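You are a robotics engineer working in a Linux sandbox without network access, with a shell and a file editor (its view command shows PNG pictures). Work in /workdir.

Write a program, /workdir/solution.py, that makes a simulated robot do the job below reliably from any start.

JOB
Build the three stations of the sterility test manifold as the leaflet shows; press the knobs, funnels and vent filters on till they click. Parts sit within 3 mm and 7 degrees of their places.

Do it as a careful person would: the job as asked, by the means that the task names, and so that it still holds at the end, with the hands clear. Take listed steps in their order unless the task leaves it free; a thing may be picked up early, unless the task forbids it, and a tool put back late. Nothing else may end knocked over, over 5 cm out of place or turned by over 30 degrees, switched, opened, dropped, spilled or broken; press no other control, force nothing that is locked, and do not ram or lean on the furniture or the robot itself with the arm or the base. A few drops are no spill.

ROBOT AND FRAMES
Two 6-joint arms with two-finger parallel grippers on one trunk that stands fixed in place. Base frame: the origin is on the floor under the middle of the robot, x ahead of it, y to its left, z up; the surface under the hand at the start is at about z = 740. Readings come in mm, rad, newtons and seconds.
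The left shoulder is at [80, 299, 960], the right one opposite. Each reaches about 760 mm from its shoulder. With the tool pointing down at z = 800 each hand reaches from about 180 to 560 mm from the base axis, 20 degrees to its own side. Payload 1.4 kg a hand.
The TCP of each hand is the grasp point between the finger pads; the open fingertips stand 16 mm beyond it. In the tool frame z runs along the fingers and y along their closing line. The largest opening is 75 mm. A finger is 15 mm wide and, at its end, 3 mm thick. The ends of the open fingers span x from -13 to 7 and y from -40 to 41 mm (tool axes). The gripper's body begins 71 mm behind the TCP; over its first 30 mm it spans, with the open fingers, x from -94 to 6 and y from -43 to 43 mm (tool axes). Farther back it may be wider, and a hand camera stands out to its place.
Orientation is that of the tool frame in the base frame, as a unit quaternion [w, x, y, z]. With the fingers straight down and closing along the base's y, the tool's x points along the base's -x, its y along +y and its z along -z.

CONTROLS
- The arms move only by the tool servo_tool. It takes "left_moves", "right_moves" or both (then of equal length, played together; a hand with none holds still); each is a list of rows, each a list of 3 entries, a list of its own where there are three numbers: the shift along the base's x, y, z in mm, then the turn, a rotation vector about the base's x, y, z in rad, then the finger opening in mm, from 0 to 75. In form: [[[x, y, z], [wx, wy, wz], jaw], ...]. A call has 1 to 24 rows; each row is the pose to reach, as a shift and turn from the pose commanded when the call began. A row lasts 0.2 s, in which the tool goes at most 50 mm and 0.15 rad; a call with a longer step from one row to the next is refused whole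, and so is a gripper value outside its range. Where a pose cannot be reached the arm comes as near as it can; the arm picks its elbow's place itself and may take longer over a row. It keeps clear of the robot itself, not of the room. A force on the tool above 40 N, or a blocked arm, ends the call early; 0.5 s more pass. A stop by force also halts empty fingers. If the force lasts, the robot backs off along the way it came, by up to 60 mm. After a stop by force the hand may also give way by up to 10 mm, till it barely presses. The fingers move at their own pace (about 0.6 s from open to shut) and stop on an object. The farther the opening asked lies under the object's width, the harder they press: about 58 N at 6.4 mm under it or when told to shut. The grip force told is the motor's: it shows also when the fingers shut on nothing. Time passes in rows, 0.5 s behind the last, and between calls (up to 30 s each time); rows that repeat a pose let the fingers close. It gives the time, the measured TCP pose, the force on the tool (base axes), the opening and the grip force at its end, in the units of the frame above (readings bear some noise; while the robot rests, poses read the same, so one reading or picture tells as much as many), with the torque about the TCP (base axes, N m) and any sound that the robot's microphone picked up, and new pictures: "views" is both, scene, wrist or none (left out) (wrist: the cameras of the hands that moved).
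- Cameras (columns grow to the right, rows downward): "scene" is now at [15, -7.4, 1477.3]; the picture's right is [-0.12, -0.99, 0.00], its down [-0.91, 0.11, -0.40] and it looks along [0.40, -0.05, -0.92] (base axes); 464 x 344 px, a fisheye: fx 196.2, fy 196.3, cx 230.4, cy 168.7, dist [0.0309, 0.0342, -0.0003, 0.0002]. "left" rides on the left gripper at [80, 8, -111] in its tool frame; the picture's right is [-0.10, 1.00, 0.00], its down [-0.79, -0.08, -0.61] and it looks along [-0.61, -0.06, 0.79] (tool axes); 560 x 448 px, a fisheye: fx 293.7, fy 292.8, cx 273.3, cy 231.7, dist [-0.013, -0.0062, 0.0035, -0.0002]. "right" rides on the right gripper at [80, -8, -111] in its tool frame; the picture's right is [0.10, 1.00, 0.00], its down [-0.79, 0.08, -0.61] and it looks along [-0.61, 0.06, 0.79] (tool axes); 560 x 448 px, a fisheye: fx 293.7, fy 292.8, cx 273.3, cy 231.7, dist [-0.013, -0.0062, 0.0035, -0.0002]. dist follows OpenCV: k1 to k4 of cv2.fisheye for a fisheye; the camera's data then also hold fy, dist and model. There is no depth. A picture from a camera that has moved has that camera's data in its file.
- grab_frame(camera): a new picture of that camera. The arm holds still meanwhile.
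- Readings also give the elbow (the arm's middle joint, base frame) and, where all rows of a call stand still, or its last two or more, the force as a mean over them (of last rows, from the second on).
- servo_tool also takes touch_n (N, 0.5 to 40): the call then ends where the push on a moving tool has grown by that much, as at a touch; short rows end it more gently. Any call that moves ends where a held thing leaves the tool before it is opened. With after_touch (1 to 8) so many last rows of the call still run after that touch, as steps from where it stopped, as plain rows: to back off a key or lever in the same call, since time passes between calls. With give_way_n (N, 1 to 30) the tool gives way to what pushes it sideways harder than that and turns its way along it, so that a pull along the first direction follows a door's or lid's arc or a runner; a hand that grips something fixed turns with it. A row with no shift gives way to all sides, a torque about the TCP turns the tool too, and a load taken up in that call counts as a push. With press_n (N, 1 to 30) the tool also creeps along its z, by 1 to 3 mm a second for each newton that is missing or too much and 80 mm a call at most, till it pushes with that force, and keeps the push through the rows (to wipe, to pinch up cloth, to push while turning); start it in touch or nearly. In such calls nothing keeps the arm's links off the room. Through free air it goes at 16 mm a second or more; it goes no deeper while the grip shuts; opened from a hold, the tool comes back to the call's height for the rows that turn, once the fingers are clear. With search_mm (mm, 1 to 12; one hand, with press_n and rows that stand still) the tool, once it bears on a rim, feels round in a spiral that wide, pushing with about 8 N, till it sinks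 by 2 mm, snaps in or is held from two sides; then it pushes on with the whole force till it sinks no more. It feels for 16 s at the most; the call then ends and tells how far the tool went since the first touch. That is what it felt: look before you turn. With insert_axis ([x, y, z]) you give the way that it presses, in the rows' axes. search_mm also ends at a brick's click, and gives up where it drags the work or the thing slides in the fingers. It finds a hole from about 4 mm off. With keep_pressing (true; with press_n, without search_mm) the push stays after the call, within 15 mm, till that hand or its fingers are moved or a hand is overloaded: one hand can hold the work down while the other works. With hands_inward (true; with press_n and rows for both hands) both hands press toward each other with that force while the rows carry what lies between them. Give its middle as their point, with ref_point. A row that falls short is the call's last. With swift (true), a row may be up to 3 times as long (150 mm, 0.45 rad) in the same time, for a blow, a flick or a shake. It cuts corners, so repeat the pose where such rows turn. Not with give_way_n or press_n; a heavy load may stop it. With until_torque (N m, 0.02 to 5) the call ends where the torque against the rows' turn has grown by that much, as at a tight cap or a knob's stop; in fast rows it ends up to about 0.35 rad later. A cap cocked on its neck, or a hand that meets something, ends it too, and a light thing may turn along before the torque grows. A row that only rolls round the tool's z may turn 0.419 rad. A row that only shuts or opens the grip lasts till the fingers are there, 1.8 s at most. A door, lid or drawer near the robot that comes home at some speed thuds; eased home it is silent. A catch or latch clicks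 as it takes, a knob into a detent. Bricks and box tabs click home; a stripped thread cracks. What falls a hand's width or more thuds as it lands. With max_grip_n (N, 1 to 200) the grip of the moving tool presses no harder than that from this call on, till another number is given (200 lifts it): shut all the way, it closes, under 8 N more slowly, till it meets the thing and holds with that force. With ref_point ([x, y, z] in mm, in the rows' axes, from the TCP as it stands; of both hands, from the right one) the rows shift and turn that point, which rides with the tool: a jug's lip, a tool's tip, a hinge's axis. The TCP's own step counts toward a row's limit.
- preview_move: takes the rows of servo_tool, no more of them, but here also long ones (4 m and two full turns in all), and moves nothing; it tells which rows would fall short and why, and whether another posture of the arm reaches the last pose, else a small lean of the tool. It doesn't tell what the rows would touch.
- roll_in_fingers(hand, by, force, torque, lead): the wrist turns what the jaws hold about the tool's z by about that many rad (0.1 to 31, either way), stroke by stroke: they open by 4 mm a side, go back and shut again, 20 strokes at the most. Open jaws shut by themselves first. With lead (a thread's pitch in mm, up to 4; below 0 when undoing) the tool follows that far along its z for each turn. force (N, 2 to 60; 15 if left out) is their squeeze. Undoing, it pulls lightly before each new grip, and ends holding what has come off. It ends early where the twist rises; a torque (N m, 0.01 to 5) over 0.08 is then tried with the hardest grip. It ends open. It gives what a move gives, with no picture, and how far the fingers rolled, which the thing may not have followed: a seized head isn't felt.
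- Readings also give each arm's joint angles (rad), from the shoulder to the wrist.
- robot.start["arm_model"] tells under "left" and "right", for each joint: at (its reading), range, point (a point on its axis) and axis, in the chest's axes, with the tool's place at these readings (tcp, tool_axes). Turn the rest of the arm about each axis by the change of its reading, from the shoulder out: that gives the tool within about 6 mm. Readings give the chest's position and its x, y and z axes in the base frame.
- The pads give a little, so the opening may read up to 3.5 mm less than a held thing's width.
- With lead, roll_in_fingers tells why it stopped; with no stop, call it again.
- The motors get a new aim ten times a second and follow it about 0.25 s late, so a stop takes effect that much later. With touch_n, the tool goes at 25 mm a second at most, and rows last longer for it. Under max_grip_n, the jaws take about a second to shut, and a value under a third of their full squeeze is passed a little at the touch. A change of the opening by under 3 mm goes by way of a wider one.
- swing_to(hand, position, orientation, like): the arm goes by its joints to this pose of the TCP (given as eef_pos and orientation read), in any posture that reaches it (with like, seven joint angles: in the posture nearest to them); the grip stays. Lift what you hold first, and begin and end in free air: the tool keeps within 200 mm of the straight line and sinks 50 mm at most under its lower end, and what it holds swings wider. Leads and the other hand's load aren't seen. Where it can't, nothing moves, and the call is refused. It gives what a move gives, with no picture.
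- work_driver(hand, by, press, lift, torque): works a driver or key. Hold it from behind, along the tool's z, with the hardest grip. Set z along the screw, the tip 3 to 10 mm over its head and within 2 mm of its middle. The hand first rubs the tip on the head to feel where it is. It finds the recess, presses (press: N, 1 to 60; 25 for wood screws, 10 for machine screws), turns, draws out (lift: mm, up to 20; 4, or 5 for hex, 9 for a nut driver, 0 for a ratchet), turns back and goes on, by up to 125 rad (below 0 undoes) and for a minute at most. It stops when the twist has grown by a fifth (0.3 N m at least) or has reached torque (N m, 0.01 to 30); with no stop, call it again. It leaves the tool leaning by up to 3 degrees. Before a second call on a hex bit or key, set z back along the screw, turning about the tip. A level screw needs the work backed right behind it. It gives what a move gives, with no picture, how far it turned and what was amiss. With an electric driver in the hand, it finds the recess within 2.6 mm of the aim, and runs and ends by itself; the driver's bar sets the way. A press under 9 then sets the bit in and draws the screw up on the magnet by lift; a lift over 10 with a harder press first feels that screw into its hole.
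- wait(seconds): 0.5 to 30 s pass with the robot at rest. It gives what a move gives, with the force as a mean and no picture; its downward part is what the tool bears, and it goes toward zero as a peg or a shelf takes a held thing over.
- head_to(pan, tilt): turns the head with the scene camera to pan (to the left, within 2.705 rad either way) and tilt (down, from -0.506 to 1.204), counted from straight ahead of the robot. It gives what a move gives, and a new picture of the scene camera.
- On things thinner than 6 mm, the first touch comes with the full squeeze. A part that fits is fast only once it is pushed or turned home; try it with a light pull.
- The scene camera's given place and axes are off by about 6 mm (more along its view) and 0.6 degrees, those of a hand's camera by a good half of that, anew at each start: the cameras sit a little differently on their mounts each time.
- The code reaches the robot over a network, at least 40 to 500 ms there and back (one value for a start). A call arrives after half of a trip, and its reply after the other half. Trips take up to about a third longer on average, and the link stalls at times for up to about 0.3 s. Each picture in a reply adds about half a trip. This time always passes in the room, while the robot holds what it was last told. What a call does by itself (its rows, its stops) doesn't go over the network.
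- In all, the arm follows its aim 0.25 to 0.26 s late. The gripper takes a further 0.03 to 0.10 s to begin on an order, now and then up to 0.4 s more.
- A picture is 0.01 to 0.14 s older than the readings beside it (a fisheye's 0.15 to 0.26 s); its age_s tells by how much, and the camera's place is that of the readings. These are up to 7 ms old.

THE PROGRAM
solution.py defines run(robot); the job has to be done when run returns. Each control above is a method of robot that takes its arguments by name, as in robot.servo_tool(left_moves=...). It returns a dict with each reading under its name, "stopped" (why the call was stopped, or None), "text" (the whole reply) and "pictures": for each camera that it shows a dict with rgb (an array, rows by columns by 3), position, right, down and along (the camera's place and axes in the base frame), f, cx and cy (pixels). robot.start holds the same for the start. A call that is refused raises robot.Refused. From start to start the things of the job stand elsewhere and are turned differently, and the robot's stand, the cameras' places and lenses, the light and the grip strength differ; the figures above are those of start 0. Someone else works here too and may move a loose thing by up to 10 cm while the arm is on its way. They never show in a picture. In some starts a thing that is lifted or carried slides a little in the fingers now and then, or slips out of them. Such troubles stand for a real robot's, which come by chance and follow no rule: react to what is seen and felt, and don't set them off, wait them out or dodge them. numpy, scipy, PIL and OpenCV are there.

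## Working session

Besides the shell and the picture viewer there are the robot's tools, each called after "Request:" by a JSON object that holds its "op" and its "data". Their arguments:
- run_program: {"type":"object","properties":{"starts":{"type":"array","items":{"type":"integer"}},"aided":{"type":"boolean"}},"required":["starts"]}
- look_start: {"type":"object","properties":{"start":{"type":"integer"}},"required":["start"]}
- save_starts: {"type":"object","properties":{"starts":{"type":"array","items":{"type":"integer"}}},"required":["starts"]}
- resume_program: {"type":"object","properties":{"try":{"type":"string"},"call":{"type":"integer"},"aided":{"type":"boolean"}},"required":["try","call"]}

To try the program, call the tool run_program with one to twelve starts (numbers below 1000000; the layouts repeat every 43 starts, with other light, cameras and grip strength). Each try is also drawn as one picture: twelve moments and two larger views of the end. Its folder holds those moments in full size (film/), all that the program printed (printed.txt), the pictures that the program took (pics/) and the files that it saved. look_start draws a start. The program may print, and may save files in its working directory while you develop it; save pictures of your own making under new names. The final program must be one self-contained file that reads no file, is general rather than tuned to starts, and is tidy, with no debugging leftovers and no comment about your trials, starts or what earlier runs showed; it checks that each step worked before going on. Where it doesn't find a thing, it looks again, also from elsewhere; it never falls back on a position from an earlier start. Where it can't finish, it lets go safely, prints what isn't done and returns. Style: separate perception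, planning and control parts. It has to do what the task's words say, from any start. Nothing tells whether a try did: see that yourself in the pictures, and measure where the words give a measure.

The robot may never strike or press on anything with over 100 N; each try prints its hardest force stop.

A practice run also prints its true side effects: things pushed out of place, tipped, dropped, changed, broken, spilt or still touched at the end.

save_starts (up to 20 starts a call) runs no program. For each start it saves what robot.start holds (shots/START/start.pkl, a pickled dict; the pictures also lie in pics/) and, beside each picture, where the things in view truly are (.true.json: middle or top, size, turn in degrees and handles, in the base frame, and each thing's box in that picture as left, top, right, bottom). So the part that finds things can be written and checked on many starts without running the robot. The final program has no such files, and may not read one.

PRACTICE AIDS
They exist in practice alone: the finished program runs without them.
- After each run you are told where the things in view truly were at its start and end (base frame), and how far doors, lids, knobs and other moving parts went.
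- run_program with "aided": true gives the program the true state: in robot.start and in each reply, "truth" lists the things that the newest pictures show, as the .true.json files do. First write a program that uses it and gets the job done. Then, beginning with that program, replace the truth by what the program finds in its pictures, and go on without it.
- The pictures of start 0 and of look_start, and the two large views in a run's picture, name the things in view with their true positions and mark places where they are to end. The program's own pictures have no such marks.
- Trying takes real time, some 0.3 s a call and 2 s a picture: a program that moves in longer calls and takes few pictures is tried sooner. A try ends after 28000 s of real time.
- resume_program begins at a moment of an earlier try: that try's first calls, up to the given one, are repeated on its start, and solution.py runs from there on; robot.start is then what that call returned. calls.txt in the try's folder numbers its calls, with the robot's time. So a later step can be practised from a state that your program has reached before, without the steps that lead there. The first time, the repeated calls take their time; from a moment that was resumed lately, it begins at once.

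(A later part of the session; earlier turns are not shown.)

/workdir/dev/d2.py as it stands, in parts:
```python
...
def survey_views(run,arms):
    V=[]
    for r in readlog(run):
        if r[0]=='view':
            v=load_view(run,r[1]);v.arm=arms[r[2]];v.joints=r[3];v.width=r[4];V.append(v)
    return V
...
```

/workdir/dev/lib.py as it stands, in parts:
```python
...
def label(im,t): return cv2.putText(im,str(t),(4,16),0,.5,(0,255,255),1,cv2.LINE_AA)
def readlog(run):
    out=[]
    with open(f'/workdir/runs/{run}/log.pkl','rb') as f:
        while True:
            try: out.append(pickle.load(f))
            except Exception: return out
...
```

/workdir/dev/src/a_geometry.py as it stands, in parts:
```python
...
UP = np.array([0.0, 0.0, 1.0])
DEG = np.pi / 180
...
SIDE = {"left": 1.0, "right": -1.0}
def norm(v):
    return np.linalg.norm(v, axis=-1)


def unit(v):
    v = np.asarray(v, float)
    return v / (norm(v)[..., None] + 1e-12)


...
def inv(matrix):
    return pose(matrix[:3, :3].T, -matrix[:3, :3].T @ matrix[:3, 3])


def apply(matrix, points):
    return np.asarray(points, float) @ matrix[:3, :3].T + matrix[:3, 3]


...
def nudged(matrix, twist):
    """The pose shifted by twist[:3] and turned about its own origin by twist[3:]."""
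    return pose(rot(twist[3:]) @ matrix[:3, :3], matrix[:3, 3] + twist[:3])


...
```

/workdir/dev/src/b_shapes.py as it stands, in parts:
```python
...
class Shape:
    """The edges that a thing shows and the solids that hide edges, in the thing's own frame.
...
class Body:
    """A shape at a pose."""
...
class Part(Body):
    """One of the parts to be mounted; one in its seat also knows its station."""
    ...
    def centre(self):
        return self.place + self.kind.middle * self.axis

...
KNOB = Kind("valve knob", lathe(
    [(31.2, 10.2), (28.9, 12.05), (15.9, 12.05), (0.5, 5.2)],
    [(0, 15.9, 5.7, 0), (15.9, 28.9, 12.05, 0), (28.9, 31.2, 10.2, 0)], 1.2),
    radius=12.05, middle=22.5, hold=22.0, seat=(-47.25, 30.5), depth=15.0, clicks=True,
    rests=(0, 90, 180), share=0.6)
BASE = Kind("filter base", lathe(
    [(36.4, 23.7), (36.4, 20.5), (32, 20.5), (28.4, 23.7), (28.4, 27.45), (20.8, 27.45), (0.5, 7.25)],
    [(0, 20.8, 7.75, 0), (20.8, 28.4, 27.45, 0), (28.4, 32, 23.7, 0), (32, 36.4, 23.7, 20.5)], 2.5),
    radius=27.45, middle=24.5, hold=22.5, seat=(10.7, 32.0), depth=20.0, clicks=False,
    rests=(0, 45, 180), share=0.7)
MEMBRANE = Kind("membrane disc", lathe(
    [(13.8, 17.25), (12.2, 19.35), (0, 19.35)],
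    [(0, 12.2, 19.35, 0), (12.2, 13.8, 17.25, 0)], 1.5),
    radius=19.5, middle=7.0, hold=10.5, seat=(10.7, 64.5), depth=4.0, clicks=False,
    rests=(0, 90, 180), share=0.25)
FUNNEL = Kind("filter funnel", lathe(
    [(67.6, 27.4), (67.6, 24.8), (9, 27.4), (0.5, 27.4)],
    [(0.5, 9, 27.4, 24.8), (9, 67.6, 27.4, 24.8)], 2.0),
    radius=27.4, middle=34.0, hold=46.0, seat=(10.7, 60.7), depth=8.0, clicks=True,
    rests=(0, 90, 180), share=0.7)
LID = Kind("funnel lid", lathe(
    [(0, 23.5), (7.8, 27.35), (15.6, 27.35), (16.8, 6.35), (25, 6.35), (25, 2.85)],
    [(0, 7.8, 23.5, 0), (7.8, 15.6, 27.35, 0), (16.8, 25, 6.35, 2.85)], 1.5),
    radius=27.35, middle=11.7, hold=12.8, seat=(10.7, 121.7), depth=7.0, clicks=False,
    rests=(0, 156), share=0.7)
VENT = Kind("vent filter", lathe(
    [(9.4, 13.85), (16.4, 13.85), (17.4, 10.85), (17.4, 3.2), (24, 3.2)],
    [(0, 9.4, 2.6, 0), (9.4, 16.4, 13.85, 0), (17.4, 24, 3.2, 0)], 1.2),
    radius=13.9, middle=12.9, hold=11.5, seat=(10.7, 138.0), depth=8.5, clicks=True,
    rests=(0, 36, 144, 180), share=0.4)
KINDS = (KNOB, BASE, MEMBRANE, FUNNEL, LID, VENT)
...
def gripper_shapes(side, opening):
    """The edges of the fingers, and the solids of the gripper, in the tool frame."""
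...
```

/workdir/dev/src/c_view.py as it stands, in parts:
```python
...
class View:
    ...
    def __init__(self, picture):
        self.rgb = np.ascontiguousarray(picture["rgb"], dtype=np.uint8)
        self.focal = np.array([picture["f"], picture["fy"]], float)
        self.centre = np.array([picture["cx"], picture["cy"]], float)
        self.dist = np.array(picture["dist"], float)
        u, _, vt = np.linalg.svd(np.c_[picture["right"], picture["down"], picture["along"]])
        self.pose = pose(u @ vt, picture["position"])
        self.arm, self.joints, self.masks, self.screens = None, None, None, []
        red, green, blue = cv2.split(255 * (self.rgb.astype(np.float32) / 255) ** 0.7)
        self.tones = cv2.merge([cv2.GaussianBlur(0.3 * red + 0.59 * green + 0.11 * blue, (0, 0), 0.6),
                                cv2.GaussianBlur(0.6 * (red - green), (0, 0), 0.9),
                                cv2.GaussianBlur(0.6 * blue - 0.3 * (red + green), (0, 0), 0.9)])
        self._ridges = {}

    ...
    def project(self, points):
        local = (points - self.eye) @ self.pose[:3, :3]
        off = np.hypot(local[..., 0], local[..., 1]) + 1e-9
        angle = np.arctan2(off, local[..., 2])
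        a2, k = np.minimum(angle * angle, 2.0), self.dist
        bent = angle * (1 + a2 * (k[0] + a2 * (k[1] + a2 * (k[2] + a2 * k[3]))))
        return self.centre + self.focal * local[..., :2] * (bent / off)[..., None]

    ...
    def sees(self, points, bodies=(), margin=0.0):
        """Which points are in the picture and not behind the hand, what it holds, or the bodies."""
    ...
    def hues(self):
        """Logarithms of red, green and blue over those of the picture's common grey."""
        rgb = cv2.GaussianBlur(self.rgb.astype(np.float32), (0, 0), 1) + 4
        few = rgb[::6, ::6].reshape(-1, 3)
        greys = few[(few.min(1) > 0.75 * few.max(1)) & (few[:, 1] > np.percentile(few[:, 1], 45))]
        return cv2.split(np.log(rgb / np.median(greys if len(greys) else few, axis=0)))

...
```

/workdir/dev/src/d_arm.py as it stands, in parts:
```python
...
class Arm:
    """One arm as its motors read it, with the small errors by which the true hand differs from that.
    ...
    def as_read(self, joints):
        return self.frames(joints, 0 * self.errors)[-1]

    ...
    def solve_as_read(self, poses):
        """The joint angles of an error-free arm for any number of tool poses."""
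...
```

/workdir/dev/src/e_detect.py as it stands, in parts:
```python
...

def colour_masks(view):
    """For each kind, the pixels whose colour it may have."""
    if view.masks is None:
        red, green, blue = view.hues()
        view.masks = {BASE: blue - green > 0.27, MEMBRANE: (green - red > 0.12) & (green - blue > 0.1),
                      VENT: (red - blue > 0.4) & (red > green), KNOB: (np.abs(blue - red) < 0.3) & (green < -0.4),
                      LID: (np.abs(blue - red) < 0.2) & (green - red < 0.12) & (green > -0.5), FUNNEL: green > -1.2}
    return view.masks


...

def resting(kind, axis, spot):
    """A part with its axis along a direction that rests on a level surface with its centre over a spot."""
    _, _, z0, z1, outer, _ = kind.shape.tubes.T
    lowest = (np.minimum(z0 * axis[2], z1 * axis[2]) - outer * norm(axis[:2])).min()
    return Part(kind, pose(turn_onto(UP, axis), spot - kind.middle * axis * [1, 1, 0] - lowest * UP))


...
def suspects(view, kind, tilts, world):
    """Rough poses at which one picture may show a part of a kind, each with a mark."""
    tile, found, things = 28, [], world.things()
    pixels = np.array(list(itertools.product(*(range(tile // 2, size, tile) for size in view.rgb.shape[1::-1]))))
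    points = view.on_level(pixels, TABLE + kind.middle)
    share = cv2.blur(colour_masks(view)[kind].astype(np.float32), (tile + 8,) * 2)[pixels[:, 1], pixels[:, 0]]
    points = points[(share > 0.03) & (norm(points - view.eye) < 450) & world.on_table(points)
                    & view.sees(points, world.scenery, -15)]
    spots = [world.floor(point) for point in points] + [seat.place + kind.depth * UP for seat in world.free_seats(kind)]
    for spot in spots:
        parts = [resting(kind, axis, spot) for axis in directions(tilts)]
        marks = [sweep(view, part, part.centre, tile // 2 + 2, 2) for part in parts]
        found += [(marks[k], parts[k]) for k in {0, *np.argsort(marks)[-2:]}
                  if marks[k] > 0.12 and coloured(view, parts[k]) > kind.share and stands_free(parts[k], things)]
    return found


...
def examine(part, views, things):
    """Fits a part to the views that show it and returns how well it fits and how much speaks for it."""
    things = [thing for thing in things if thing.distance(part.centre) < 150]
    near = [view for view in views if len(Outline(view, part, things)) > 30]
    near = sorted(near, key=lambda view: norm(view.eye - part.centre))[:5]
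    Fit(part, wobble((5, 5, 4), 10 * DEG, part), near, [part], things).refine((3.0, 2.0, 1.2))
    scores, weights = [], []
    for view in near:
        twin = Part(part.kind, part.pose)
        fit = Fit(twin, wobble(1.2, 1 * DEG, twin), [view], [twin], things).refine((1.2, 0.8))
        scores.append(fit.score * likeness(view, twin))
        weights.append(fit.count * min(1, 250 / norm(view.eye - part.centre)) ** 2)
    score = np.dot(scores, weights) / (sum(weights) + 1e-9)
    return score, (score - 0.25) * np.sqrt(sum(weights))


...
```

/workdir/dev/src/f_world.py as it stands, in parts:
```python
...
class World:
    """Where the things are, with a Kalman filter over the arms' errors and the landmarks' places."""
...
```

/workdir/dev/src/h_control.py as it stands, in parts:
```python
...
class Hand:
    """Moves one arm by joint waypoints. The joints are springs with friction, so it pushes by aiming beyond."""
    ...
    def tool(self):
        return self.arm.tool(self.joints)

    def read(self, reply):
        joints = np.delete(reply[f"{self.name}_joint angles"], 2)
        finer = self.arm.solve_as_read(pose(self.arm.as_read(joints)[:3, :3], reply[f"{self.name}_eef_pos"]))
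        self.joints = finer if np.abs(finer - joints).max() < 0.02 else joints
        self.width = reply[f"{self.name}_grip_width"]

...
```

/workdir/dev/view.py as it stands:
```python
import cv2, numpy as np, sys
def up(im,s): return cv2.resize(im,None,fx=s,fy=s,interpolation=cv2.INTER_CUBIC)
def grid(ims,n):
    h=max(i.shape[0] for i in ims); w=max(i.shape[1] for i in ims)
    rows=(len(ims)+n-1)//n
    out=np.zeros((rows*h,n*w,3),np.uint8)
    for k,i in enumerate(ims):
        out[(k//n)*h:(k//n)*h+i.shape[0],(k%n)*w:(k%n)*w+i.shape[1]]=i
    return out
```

```bash
cd /workdir/dev && cat > c3.py <<'E'
exec(open('lib.py').read())
np.set_printoptions(precision=1,suppress=True,linewidth=220,formatter={'float':'{:6.1f}'.format})
L=readlog('009_start0');A={n:Arm(n) for n in SIDE}
st=pickle.load(open('../shots/0/start.pkl','rb'))
class R: start=st
H={n:Hand(R,n) for n in SIDE}
for r in L:
    if r[0]=='call' and r[2]=='servo_tool':
        n='left' if 'left_moves' in r[3] else 'right';h=H[n];rows=r[3][n+'_moves'];j0=h.joints;h.read(r[4])
        h.aim=h.arm.solve_as_read(nudged(h.arm.as_read(h.aim),np.r_[rows[-1][0],rows[-1][1]]))
        d=h.arm.as_read(h.joints)[:3,3]-h.arm.as_read(j0)[:3,3]
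        if 3<norm(d)<50 and n=='left': print(f'{r[1]:3} {len(rows):2} dz{d[2]:4.0f} dq',1e3*(h.joints-j0),'off',1e3*(h.aim-h.joints),'xyz',h.arm.as_read(h.aim)[:3,3]-h.arm.as_read(h.joints)[:3,3])
E
python3 c3.py
```

```text
 13  4 dz   5 dq [ -82.7  -11.5    0.7   31.8   19.0   51.3] off [  -0.1   -8.6    1.6    1.6    3.8    5.6] xyz [  -0.9   -0.4    2.3]
 55  3 dz -21 dq [   4.3   38.4   17.5  -37.9   -0.2   -0.6] off [   1.7    4.8    4.0  -14.1    3.3   -1.1] xyz [   1.3   -0.5   -2.9]
 56  5 dz -29 dq [  -1.9   48.6   37.1  -99.6    0.3    1.1] off [  -0.5    5.6    6.0   -7.1    3.7   -0.4] xyz [  -1.2    1.2   -3.9]
 59  5 dz  35 dq [   0.4  -49.5  -58.5  112.0    1.1    0.3] off [  -0.9  -13.3    6.2  -10.8   -0.5   -1.2] xyz [   2.5   -0.2    4.8]
 63  3 dz -10 dq [  12.5    7.5   32.7  -56.2   18.1   13.4] off [   3.5    5.3    1.1   -0.1    0.2   -0.5] xyz [  -1.5   -0.9   -2.6]
 64  3 dz -12 dq [  -1.6   18.7   18.1  -31.7  -12.9   -6.6] off [   3.4    4.1    2.6   -4.7    1.6   -1.6] xyz [  -0.8   -0.9   -2.3]
 80  9 dz -10 dq [  -0.3   11.9   21.9  -41.8   -0.1   -0.3] off [   1.1    7.3   -0.2    4.5    1.2   -0.1] xyz [  -1.9    0.7   -3.3]
 81  5 dz -14 dq [  -0.3   22.0   24.2  -47.2   -0.1    1.7] off [   1.1    7.4    3.3   -6.2    1.2   -2.1] xyz [  -0.8    0.2   -3.9]
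 82  3 dz  -3 dq [  -0.1    5.0    4.0   -7.1   -3.0   -2.1] off [   0.9   24.9   14.2   20.6    3.9    1.5] xyz [ -12.4    6.7  -14.9]
 87  6 dz  47 dq [   0.9  -63.7  -89.5  151.2   -0.4   -1.1] off [  -0.2  -12.2    5.5   -6.7    1.6    0.4] xyz [   1.2   -0.2    4.1]
 91  3 dz -19 dq [  -5.8   72.4  -61.8   45.4   -0.2   -5.7] off [  -1.9    7.2    2.2   -4.3    2.3   -1.7] xyz [  -0.7    1.5   -3.9]
 92  5 dz -35 dq [   2.2   46.2   55.8  -93.0    2.1    1.2] off [  -1.1   11.5   -4.3   -2.8    0.5    2.9] xyz [  -0.1    0.5   -4.3]
 94  2 dz  -3 dq [  -0.3   11.8  -11.9    0.1   -0.1   -0.3] off [  -0.5    9.0  -12.3    7.7    0.6    3.5] xyz [   0.5    0.1   -1.3]
 96  2 dz   5 dq [   0.4   -1.5  -17.6   10.2    0.1    0.4] off [   0.3    5.3   -2.2    3.4    0.8    4.3] xyz [  -1.1   -0.1   -2.0]
 97  2 dz  -8 dq [  -0.2   -0.1   32.2  -20.1   -0.0   -0.2] off [   0.7   -2.6   -2.2   -0.7    0.9    4.6] xyz [   1.4   -0.5    1.8]
 99  5 dz  34 dq [  -1.0  -44.4  -56.9  104.3    0.2    0.9] off [   0.7  -18.1   12.5   -9.8    0.6   -1.1] xyz [   1.3   -0.3    5.5]
103  3 dz -10 dq [   4.3    4.0   38.5  -56.5    3.3    2.4] off [   6.2    7.5    3.0   -5.3    5.3    7.7] xyz [  -1.6   -1.7   -3.8]
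104  3 dz -13 dq [   3.9   25.2   15.7  -37.8    0.4    5.8] off [   2.9    2.7    6.0   -6.2    0.0    3.0] xyz [  -1.5   -0.8   -2.5]
110  8 dz  -3 dq [  -0.4    2.9    9.8  -18.7    0.6    1.4] off [   1.3   17.8   12.8  -20.8   -0.1   -0.5] xyz [  -2.0    0.4  -10.1]
111 20 dz  -0 dq [   0.4    1.0    2.3  -17.4    0.2    2.3] off [   0.5   18.1   12.9   33.7   -0.4   -1.5] xyz [ -13.4    6.8  -13.1]
114  3 dz   8 dq [  -0.6  -12.1  -14.8   25.9    1.7   -0.6] off [   1.4  -10.0   -3.1   -1.1   -1.2    1.2] xyz [   1.8   -1.9    5.3]
116  2 dz  -2 dq [   0.6   -8.7   25.8  -19.0    0.2    0.5] off [   0.9  -10.6    3.8   -5.3   -1.3    0.8] xyz [   0.8   -1.2    3.8]
119 10 dz  -4 dq [   0.3    3.6   11.1  -18.7    0.1    1.3] off [   0.8   17.8   12.5  -22.2   -0.0   -0.2] xyz [  -1.6    0.4   -9.9]
123  3 dz   9 dq [   0.0  -11.6  -20.3   31.9   -2.0   -1.0] off [   0.9  -11.2    3.0   -6.7    2.0    1.8] xyz [   1.6   -1.0    4.4]
125  2 dz  -2 dq [   0.5   -9.9   27.0  -20.1   -0.2    0.5] off [   3.2   -8.3    4.8   -8.2    3.5    3.7] xyz [   0.7   -1.5    2.7]
127  2 dz  -4 dq [   2.7    0.7   16.5  -15.2    2.3    0.6] off [   3.0   -2.7    7.3  -10.2    2.3    5.3] xyz [  -0.4   -1.2   -0.3]
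132  2 dz   2 dq [   4.3    1.7  -10.8    6.0   -0.3    3.4] off [   3.9    2.7    4.5   -9.5    5.8    6.4] xyz [  -0.2   -1.1   -1.8]
138 20 dz  -1 dq [   4.0    0.7    5.7  -15.5  -10.5    4.1] off [  -2.9   17.5   12.6   36.0   10.0   -2.8] xyz [ -12.2   10.0  -13.4]
141  3 dz   8 dq [  -0.1  -16.2  -11.0   27.2   -0.0    0.9] off [   1.0   -7.9   -3.7   -3.3    0.7    0.2] xyz [   2.5   -1.7    4.8]
144  2 dz  -4 dq [ -10.4   -2.7   18.0   -9.3   -2.7   -6.5] off [  -0.4   -8.3   10.2  -18.2   -1.7   -3.4] xyz [   1.5   -0.7    1.9]
151 10 dz  -3 dq [   1.6    4.4    9.4  -20.8    3.3    2.5] off [  -0.5   18.4   15.1  -22.4   -2.6   -1.4] xyz [  -2.5    1.1  -10.7]
155  3 dz   9 dq [  -1.7  -17.2  -12.6   28.8   -2.3   -0.6] off [   2.6   -6.6   -2.5   -4.7    3.0    1.4] xyz [   2.1   -2.0    4.0]
157  7 dz  -9 dq [   2.1   13.0   24.1  -44.1    2.5    2.0] off [  -0.4   19.4    8.5  -16.5   -1.1   -0.6] xyz [  -1.6    0.9   -9.6]
163  6 dz  45 dq [  -0.6  -75.2  -78.2  146.4   -0.3   -1.5] off [   0.1   -7.3   -7.0    6.7    0.4    0.3] xyz [   1.1   -0.6    4.8]
167  2 dz -12 dq [  15.4   14.0   23.5  -37.6   -7.4   12.3] off [   3.9    9.0    0.1   -1.3   -2.0   -3.0] xyz [  -2.4    0.1   -4.5]
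168  5 dz -31 dq [  -2.5   49.1   37.8  -81.8    0.4  -10.3] off [   2.8    0.8   14.6  -12.3    6.5   -1.6] xyz [  -0.9    1.6   -4.1]
170  2 dz  -3 dq [   1.8    1.1    8.4   -3.6    6.3    0.7] off [  -1.1   -7.0   14.6  -10.2   -0.7   -4.3] xyz [   0.3    1.2   -0.2]
172  2 dz   8 dq [  -0.7    1.6  -35.3   24.8   -2.3   -0.7] off [  -0.7    0.3    1.5   -0.5    1.0   -2.8] xyz [   0.5    0.6   -0.6]
173  2 dz  -6 dq [   1.3   -1.9   27.6  -18.8    2.5    1.2] off [  -1.8   -5.7    5.3   -5.1   -1.4   -3.8] xyz [   1.0   -0.1    1.6]
175  5 dz  36 dq [   2.2  -41.1  -69.9  109.8    2.9    2.0] off [  -0.3  -10.6    2.3   -3.8   -0.6   -2.4] xyz [   0.7   -1.3    4.9]
179  2 dz  -9 dq [  -7.5   -5.2   47.8  -51.6   -1.4   -3.7] off [  -0.5  -10.1   11.4  -16.4   -0.5   -6.9] xyz [   1.2   -0.1    1.9]
180  3 dz -12 dq [   2.7   13.1   30.8  -50.9    1.5   -5.2] off [   2.1    3.5    9.3  -10.4    1.5   -1.9] xyz [  -1.0   -0.1   -3.7]
187  2 dz  -3 dq [   1.6    1.2    9.6   -6.8    0.2    2.5] off [   5.0   -0.3    8.7  -10.8    4.0    1.6] xyz [  -0.9   -1.4   -1.8]
191  9 dz -10 dq [  -0.2    6.5   34.3  -43.8   -0.1   -0.1] off [   1.6    9.3   -2.8   -0.2    1.3   -0.3] xyz [  -0.2   -0.5   -3.1]
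196  4 dz  -3 dq [   0.8    1.8    6.6   -1.4   -3.1   -0.2] off [   0.9  122.6   83.8  121.7    0.4   -0.0] xyz [ -68.6   35.7  -69.5]
197  4 dz  -6 dq [   0.7    6.4   12.6  -10.0   -1.7   -1.3] off [   1.1  148.8   98.3  156.1   -0.0    0.8] xyz [ -86.2   44.8  -78.6]
198  9 dz  12 dq [  -3.7  -18.6  -14.2   -2.2    2.7   -1.7] off [   4.9   15.7   18.4   -5.3   -1.6    0.9] xyz [  -6.9    0.8  -11.7]
202  6 dz  47 dq [  -0.7  -50.5 -115.4  161.9    2.6    1.2] off [   1.0   -8.9    3.8   -6.7   -1.5   -3.1] xyz [   0.6   -0.9    3.1]
206  2 dz -14 dq [   8.9   25.7   16.5  -29.2   -6.7   13.9] off [   3.3   -0.7   11.9  -10.6   -3.0   -3.8] xyz [  -2.3    0.7   -2.4]
207  5 dz -29 dq [  -2.9   56.8   32.3  -92.0    0.4  -10.8] off [   2.3    3.6   11.0  -12.1    5.2   -1.3] xyz [  -0.9    1.7   -3.7]
209  2 dz  -4 dq [   1.0    9.5    1.7   -5.1   -0.0   -0.0] off [   4.6    3.0    3.9  -10.5    6.1    1.8] xyz [  -0.8   -0.9   -1.9]
210  2 dz   2 dq [   0.7    5.7  -20.1    7.4    0.2    0.7] off [   5.9    0.1    6.0   -2.8    6.5    3.0] xyz [  -2.2    0.8   -1.4]
211  2 dz  -2 dq [   1.3   -0.6    9.0    0.6    0.4    1.2] off [   5.9   -9.4   15.5  -11.7    6.5    3.0] xyz [  -2.0    0.5    0.6]
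214  5 dz  35 dq [   1.1  -67.3  -39.7  105.9    4.3   -1.0] off [   0.2  -13.1    4.3   -6.1   -2.9   -1.3] xyz [   0.4   -2.0    4.6]
218  3 dz -15 dq [  -1.2    8.0   47.5  -46.5    3.7   -8.1] off [   2.0   -1.0   11.9  -12.8    9.3    1.6] xyz [   0.2    0.5   -2.5]
219  3 dz -12 dq [   0.9    6.6   37.5  -46.0    5.3    5.9] off [   3.2   -2.3   11.6  -11.1    5.2    3.9] xyz [  -0.7   -0.5   -1.9]
225  7 dz  -7 dq [  -0.3   -0.4   27.4  -31.1   -2.1    1.7] off [   2.2    6.0    9.4  -10.6    2.9   -1.0] xyz [  -0.7   -0.1   -4.9]
232  6 dz  48 dq [  -2.2  -10.4 -171.3  175.8   -2.1   -0.2] off [   5.1  -17.0   16.5  -11.7    4.6    2.1] xyz [  -1.4   -1.1    3.1]
236  2 dz -18 dq [  21.0   39.4   28.6  -64.0    2.6   15.9] off [   3.8   -1.7    4.1   -0.2   -1.4    3.1] xyz [  -2.1    0.3   -0.3]
237  5 dz -28 dq [  -2.6   73.5   31.5 -111.1   -7.2   -0.5] off [   1.1    8.2   -0.4    0.1    0.7   -1.0] xyz [  -0.9    1.1   -2.6]
241  5 dz  36 dq [   0.6  -96.9  -36.0  128.8    0.2    0.5] off [   1.4   -9.6   -0.4   -1.5    2.6   -1.2] xyz [   1.0   -1.8    3.4]
245  3 dz -16 dq [  -3.1    1.7   59.9  -55.7   12.0   -9.1] off [  -1.7    5.3   -4.8    4.4    5.8   -1.2] xyz [   0.8    1.6   -1.0]
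246  3 dz -10 dq [   0.8    0.7   38.9  -38.6   -0.3    2.9] off [  -1.0    8.6   -4.0    0.3   -2.4    3.2] xyz [   0.5   -0.4   -2.6]
250  2 dz  -4 dq [   0.5   -1.0   17.2   -5.2    0.1    0.4] off [  -1.8  -10.4    4.1   -2.9   -1.2    2.5] xyz [   0.3    0.4    3.4]
252  2 dz   5 dq [   0.6    0.8  -22.1   14.3    2.2    0.6] off [  -1.7   -1.1   -6.1    4.9   -3.1    2.5] xyz [   0.4   -0.1    2.0]
254 10 dz -10 dq [  -0.1    8.7   25.3  -32.1   -2.0   -0.1] off [   1.6   -0.4   12.3   -8.4    3.2    0.9] xyz [  -1.2    0.4   -3.0]
260  3 dz  -6 dq [   0.8   13.9    0.0    4.0   -2.3   -1.2] off [   0.9  144.8   95.8   26.8   -8.1    4.8] xyz [ -46.5   22.5  -80.0]
261  7 dz  11 dq [  -1.2  -18.5   -9.6    1.1    7.2   -0.2] off [   2.5   16.8    7.6   -1.2   -5.8    0.8] xyz [  -3.5   -0.5   -9.3]
265  6 dz  47 dq [   3.0   -7.0 -175.8  173.8    2.0    1.0] off [   4.0   -2.9   -6.4    6.1    2.9    5.7] xyz [  -0.7   -1.4    2.9]
```

```bash
cd /workdir/dev && cat > d7.py <<'E'
__name__='x';exec(open('d2.py').read())
def load_world(s):
    A,B,S,P=pickle.load(open(f'/tmp/world{s}.pkl','rb'));arms={n:Arm(n) for n in SIDE};w=World(list(arms.values()))
    for a,x in zip(w.arms,A): a.errors,a.camera=x
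    for b,p in zip(w.landmarks,B): b.pose=p
    w.scenery=[Body(Shape(hulls=h),p) for h,p in S];K={k.name:k for k in KINDS};w.loose=[Part(K[n],p) for n,p in P]
    return w,arms
if len(sys.argv)>1 and sys.argv[1]=='go':
  ims=[]
  for s in (4,6,8,18,20,23):
    w,arms=load_world(s);V=survey_views(f'010_start{s}',arms)
    for v in V: v.screens=[Body(gripper_shapes(v.arm.side,v.width)[1],inv(v.arm.camera))];v.pose=v.arm.tool(v.joints)@v.arm.camera
    for p in [p for p in w.loose if p.kind is VENT]:
        for v in sorted([v for v in V if v.sees(p.centre[None])[0]],key=lambda v:norm(v.eye-p.centre))[:2]:
            c=v.project(p.centre);im=cv2.getRectSubPix(v.rgb[:,:,::-1].copy(),(64,64),tuple(map(float,c)));r,g,b=v.hues()
            t=cv2.getRectSubPix(r-b,(64,64),tuple(map(float,c)))
            ims.append(label(up(im,2.5)[::-1,::-1].copy(),f'{s} {p.tilt/DEG:.0f} {t.max():.2f}'))
  cv2.imwrite('../v/a.png',grid(ims,6))
E
rm -f ../v/a.png; python3 d7.py go
```

```text
(no output)
```

View /workdir/v/a.png

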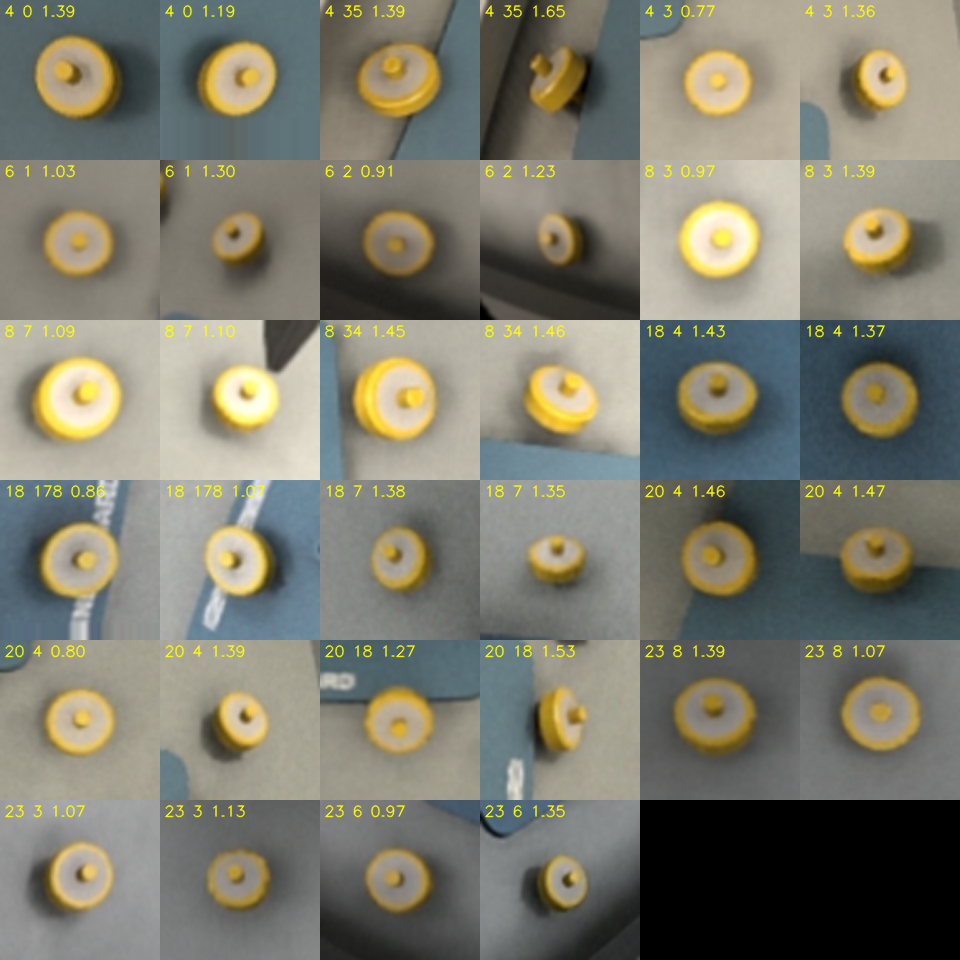

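```bash
cd /workdir/dev && cp -r src /tmp/src_old && python3 - <<'E'
import re
f='src/e_detect.py';s=open(f).read()
a=s.index('def colour_masks');b=s.index('def resting')
s=s[:a]+'''def tints(view):
    """For each kind, a map that is over 1 where a pixel has a colour that the kind may have."""
    if view.tints is None:
        red, green, blue = view.hues()
        view.tints = {BASE: (blue - green) / 0.27, MEMBRANE: np.minimum((green - red) / 0.12, (green - blue) / 0.1),
                      VENT: (red - blue) / 0.28 * (red > green), FUNNEL: green + 2.2,
                      KNOB: np.float32(2) * ((np.abs(blue - red) < 0.3) & (green < -0.4)),
                      LID: np.float32(2) * ((np.abs(blue - red) < 0.2) & (green - red < 0.12) & (green > -0.5))}
    return view.tints


def coloured(view, part, radius=0.9, rise=0.0, least=1.0):
    """The share of a circle round a part's axis that has the part's colour; sizes count in the part's radius."""
    a, kind = np.arange(0, 6.28, 0.2), part.kind
    circle = apply(part.pose, kind.radius * np.c_[radius * np.cos(a), radius * np.sin(a), rise + 0 * a] + kind.middle * UP)
    columns, rows = np.round(view.project(circle[view.sees(circle)])).astype(int).T
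    return (tints(view)[kind][rows, columns] > least).mean() if len(rows) else 0.0


def likeness(view, part):
    """How well the colours suit a part, from 0 to 1. Membranes and vent filters are pale on top only."""
    suits = min(1, coloured(view, part) / part.kind.share)
    toward = part.axis @ unit(view.eye - part.centre)
    if part.kind in (MEMBRANE, VENT) and abs(toward) > 0.35:
        suits *= 1 - 0.35 * abs(coloured(view, part, 0.52, 0.33 * np.sign(toward), 2.0) - (toward < 0))
    return suits


'''+s[b:]
s=s.replace("cv2.blur(colour_masks(view)[kind].astype(np.float32)","cv2.blur((tints(view)[kind] > 1).astype(np.float32)")
s=s.replace("return score, (score - 0.25) * np.sqrt(sum(weights))","return score, (score - 0.25) * np.sqrt(sum(weights)) * (1.1 if part.tilt < 60 * DEG else 1)")
open(f,'w').write(s)
f='src/c_view.py';s=open(f).read().replace("self.masks","self.tints");open(f,'w').write(s)
E
(python3 d4.py 1 4 6 8 12 15 > /tmp/o1.txt 2>&1 &  python3 d4.py 16 17 18 20 23 27 > /tmp/o2.txt 2>&1; wait); cat /tmp/o1.txt /tmp/o2.txt
```

```text
start 1
  time 27 cloths 2 leaflet [ 0.32 -1.38 -0.  ]
start 4
  e knob n3 #2 s0.53 e4.5/4.3 t97(90) d2
  time 28 cloths 2 leaflet [ 0.6  -0.99 -0.  ]
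start 6
  filter n3 #2 s0.44 e3.8/1.1 t4(0) d2
  time 29 cloths 2 leaflet [ 0.92 -1.43 -0.  ]
start 8
  e disc n3 #2 s0.48 e4.4/1.0 t2(0) d2
  time 29 cloths 2 leaflet [-0.98  1.69  0.  ]
start 12
  time 29 cloths 2 leaflet [ 0.69 -0.62 -0.  ]
start 15
  time 32 cloths 2 leaflet [-0.53 -0.24  0.  ]
start 16
  e disc n3 #2 s0.48 e5.1/1.4 t4(0) d3
  e knob n3 #2 s0.54 e6.0/5.2 t91(90) d1
  time 27 cloths 2 leaflet [-1.91  0.85 -0.  ]
start 17
  r base n3 #2 s0.46 e3.6/2.1 t3(0) d3
  time 26 cloths 2 leaflet [-2.07  2.11 -0.  ]
start 18
  filter n3 #2 s0.46 e4.1/1.3 t7(0) d0
  time 27 cloths 2 leaflet [ 0.58 -1.54 -0.  ]
start 20
  filter n3 #2 s0.47 e4.0/2.4 t18(36) d3
  time 27 cloths 2 leaflet [-2.34  1.05 -0.  ]
start 23
  filter n3 #0 s0.64 e9.7/3.6 t8(0) d2
  time 31 cloths 2 leaflet [-1.39  9.89  0.  ]
start 27
  filter n3 #2 s0.48 e4.8/2.0 t9(0) d3
  time 29 cloths 2 leaflet [ 0.99 -0.8  -0.  ]
```

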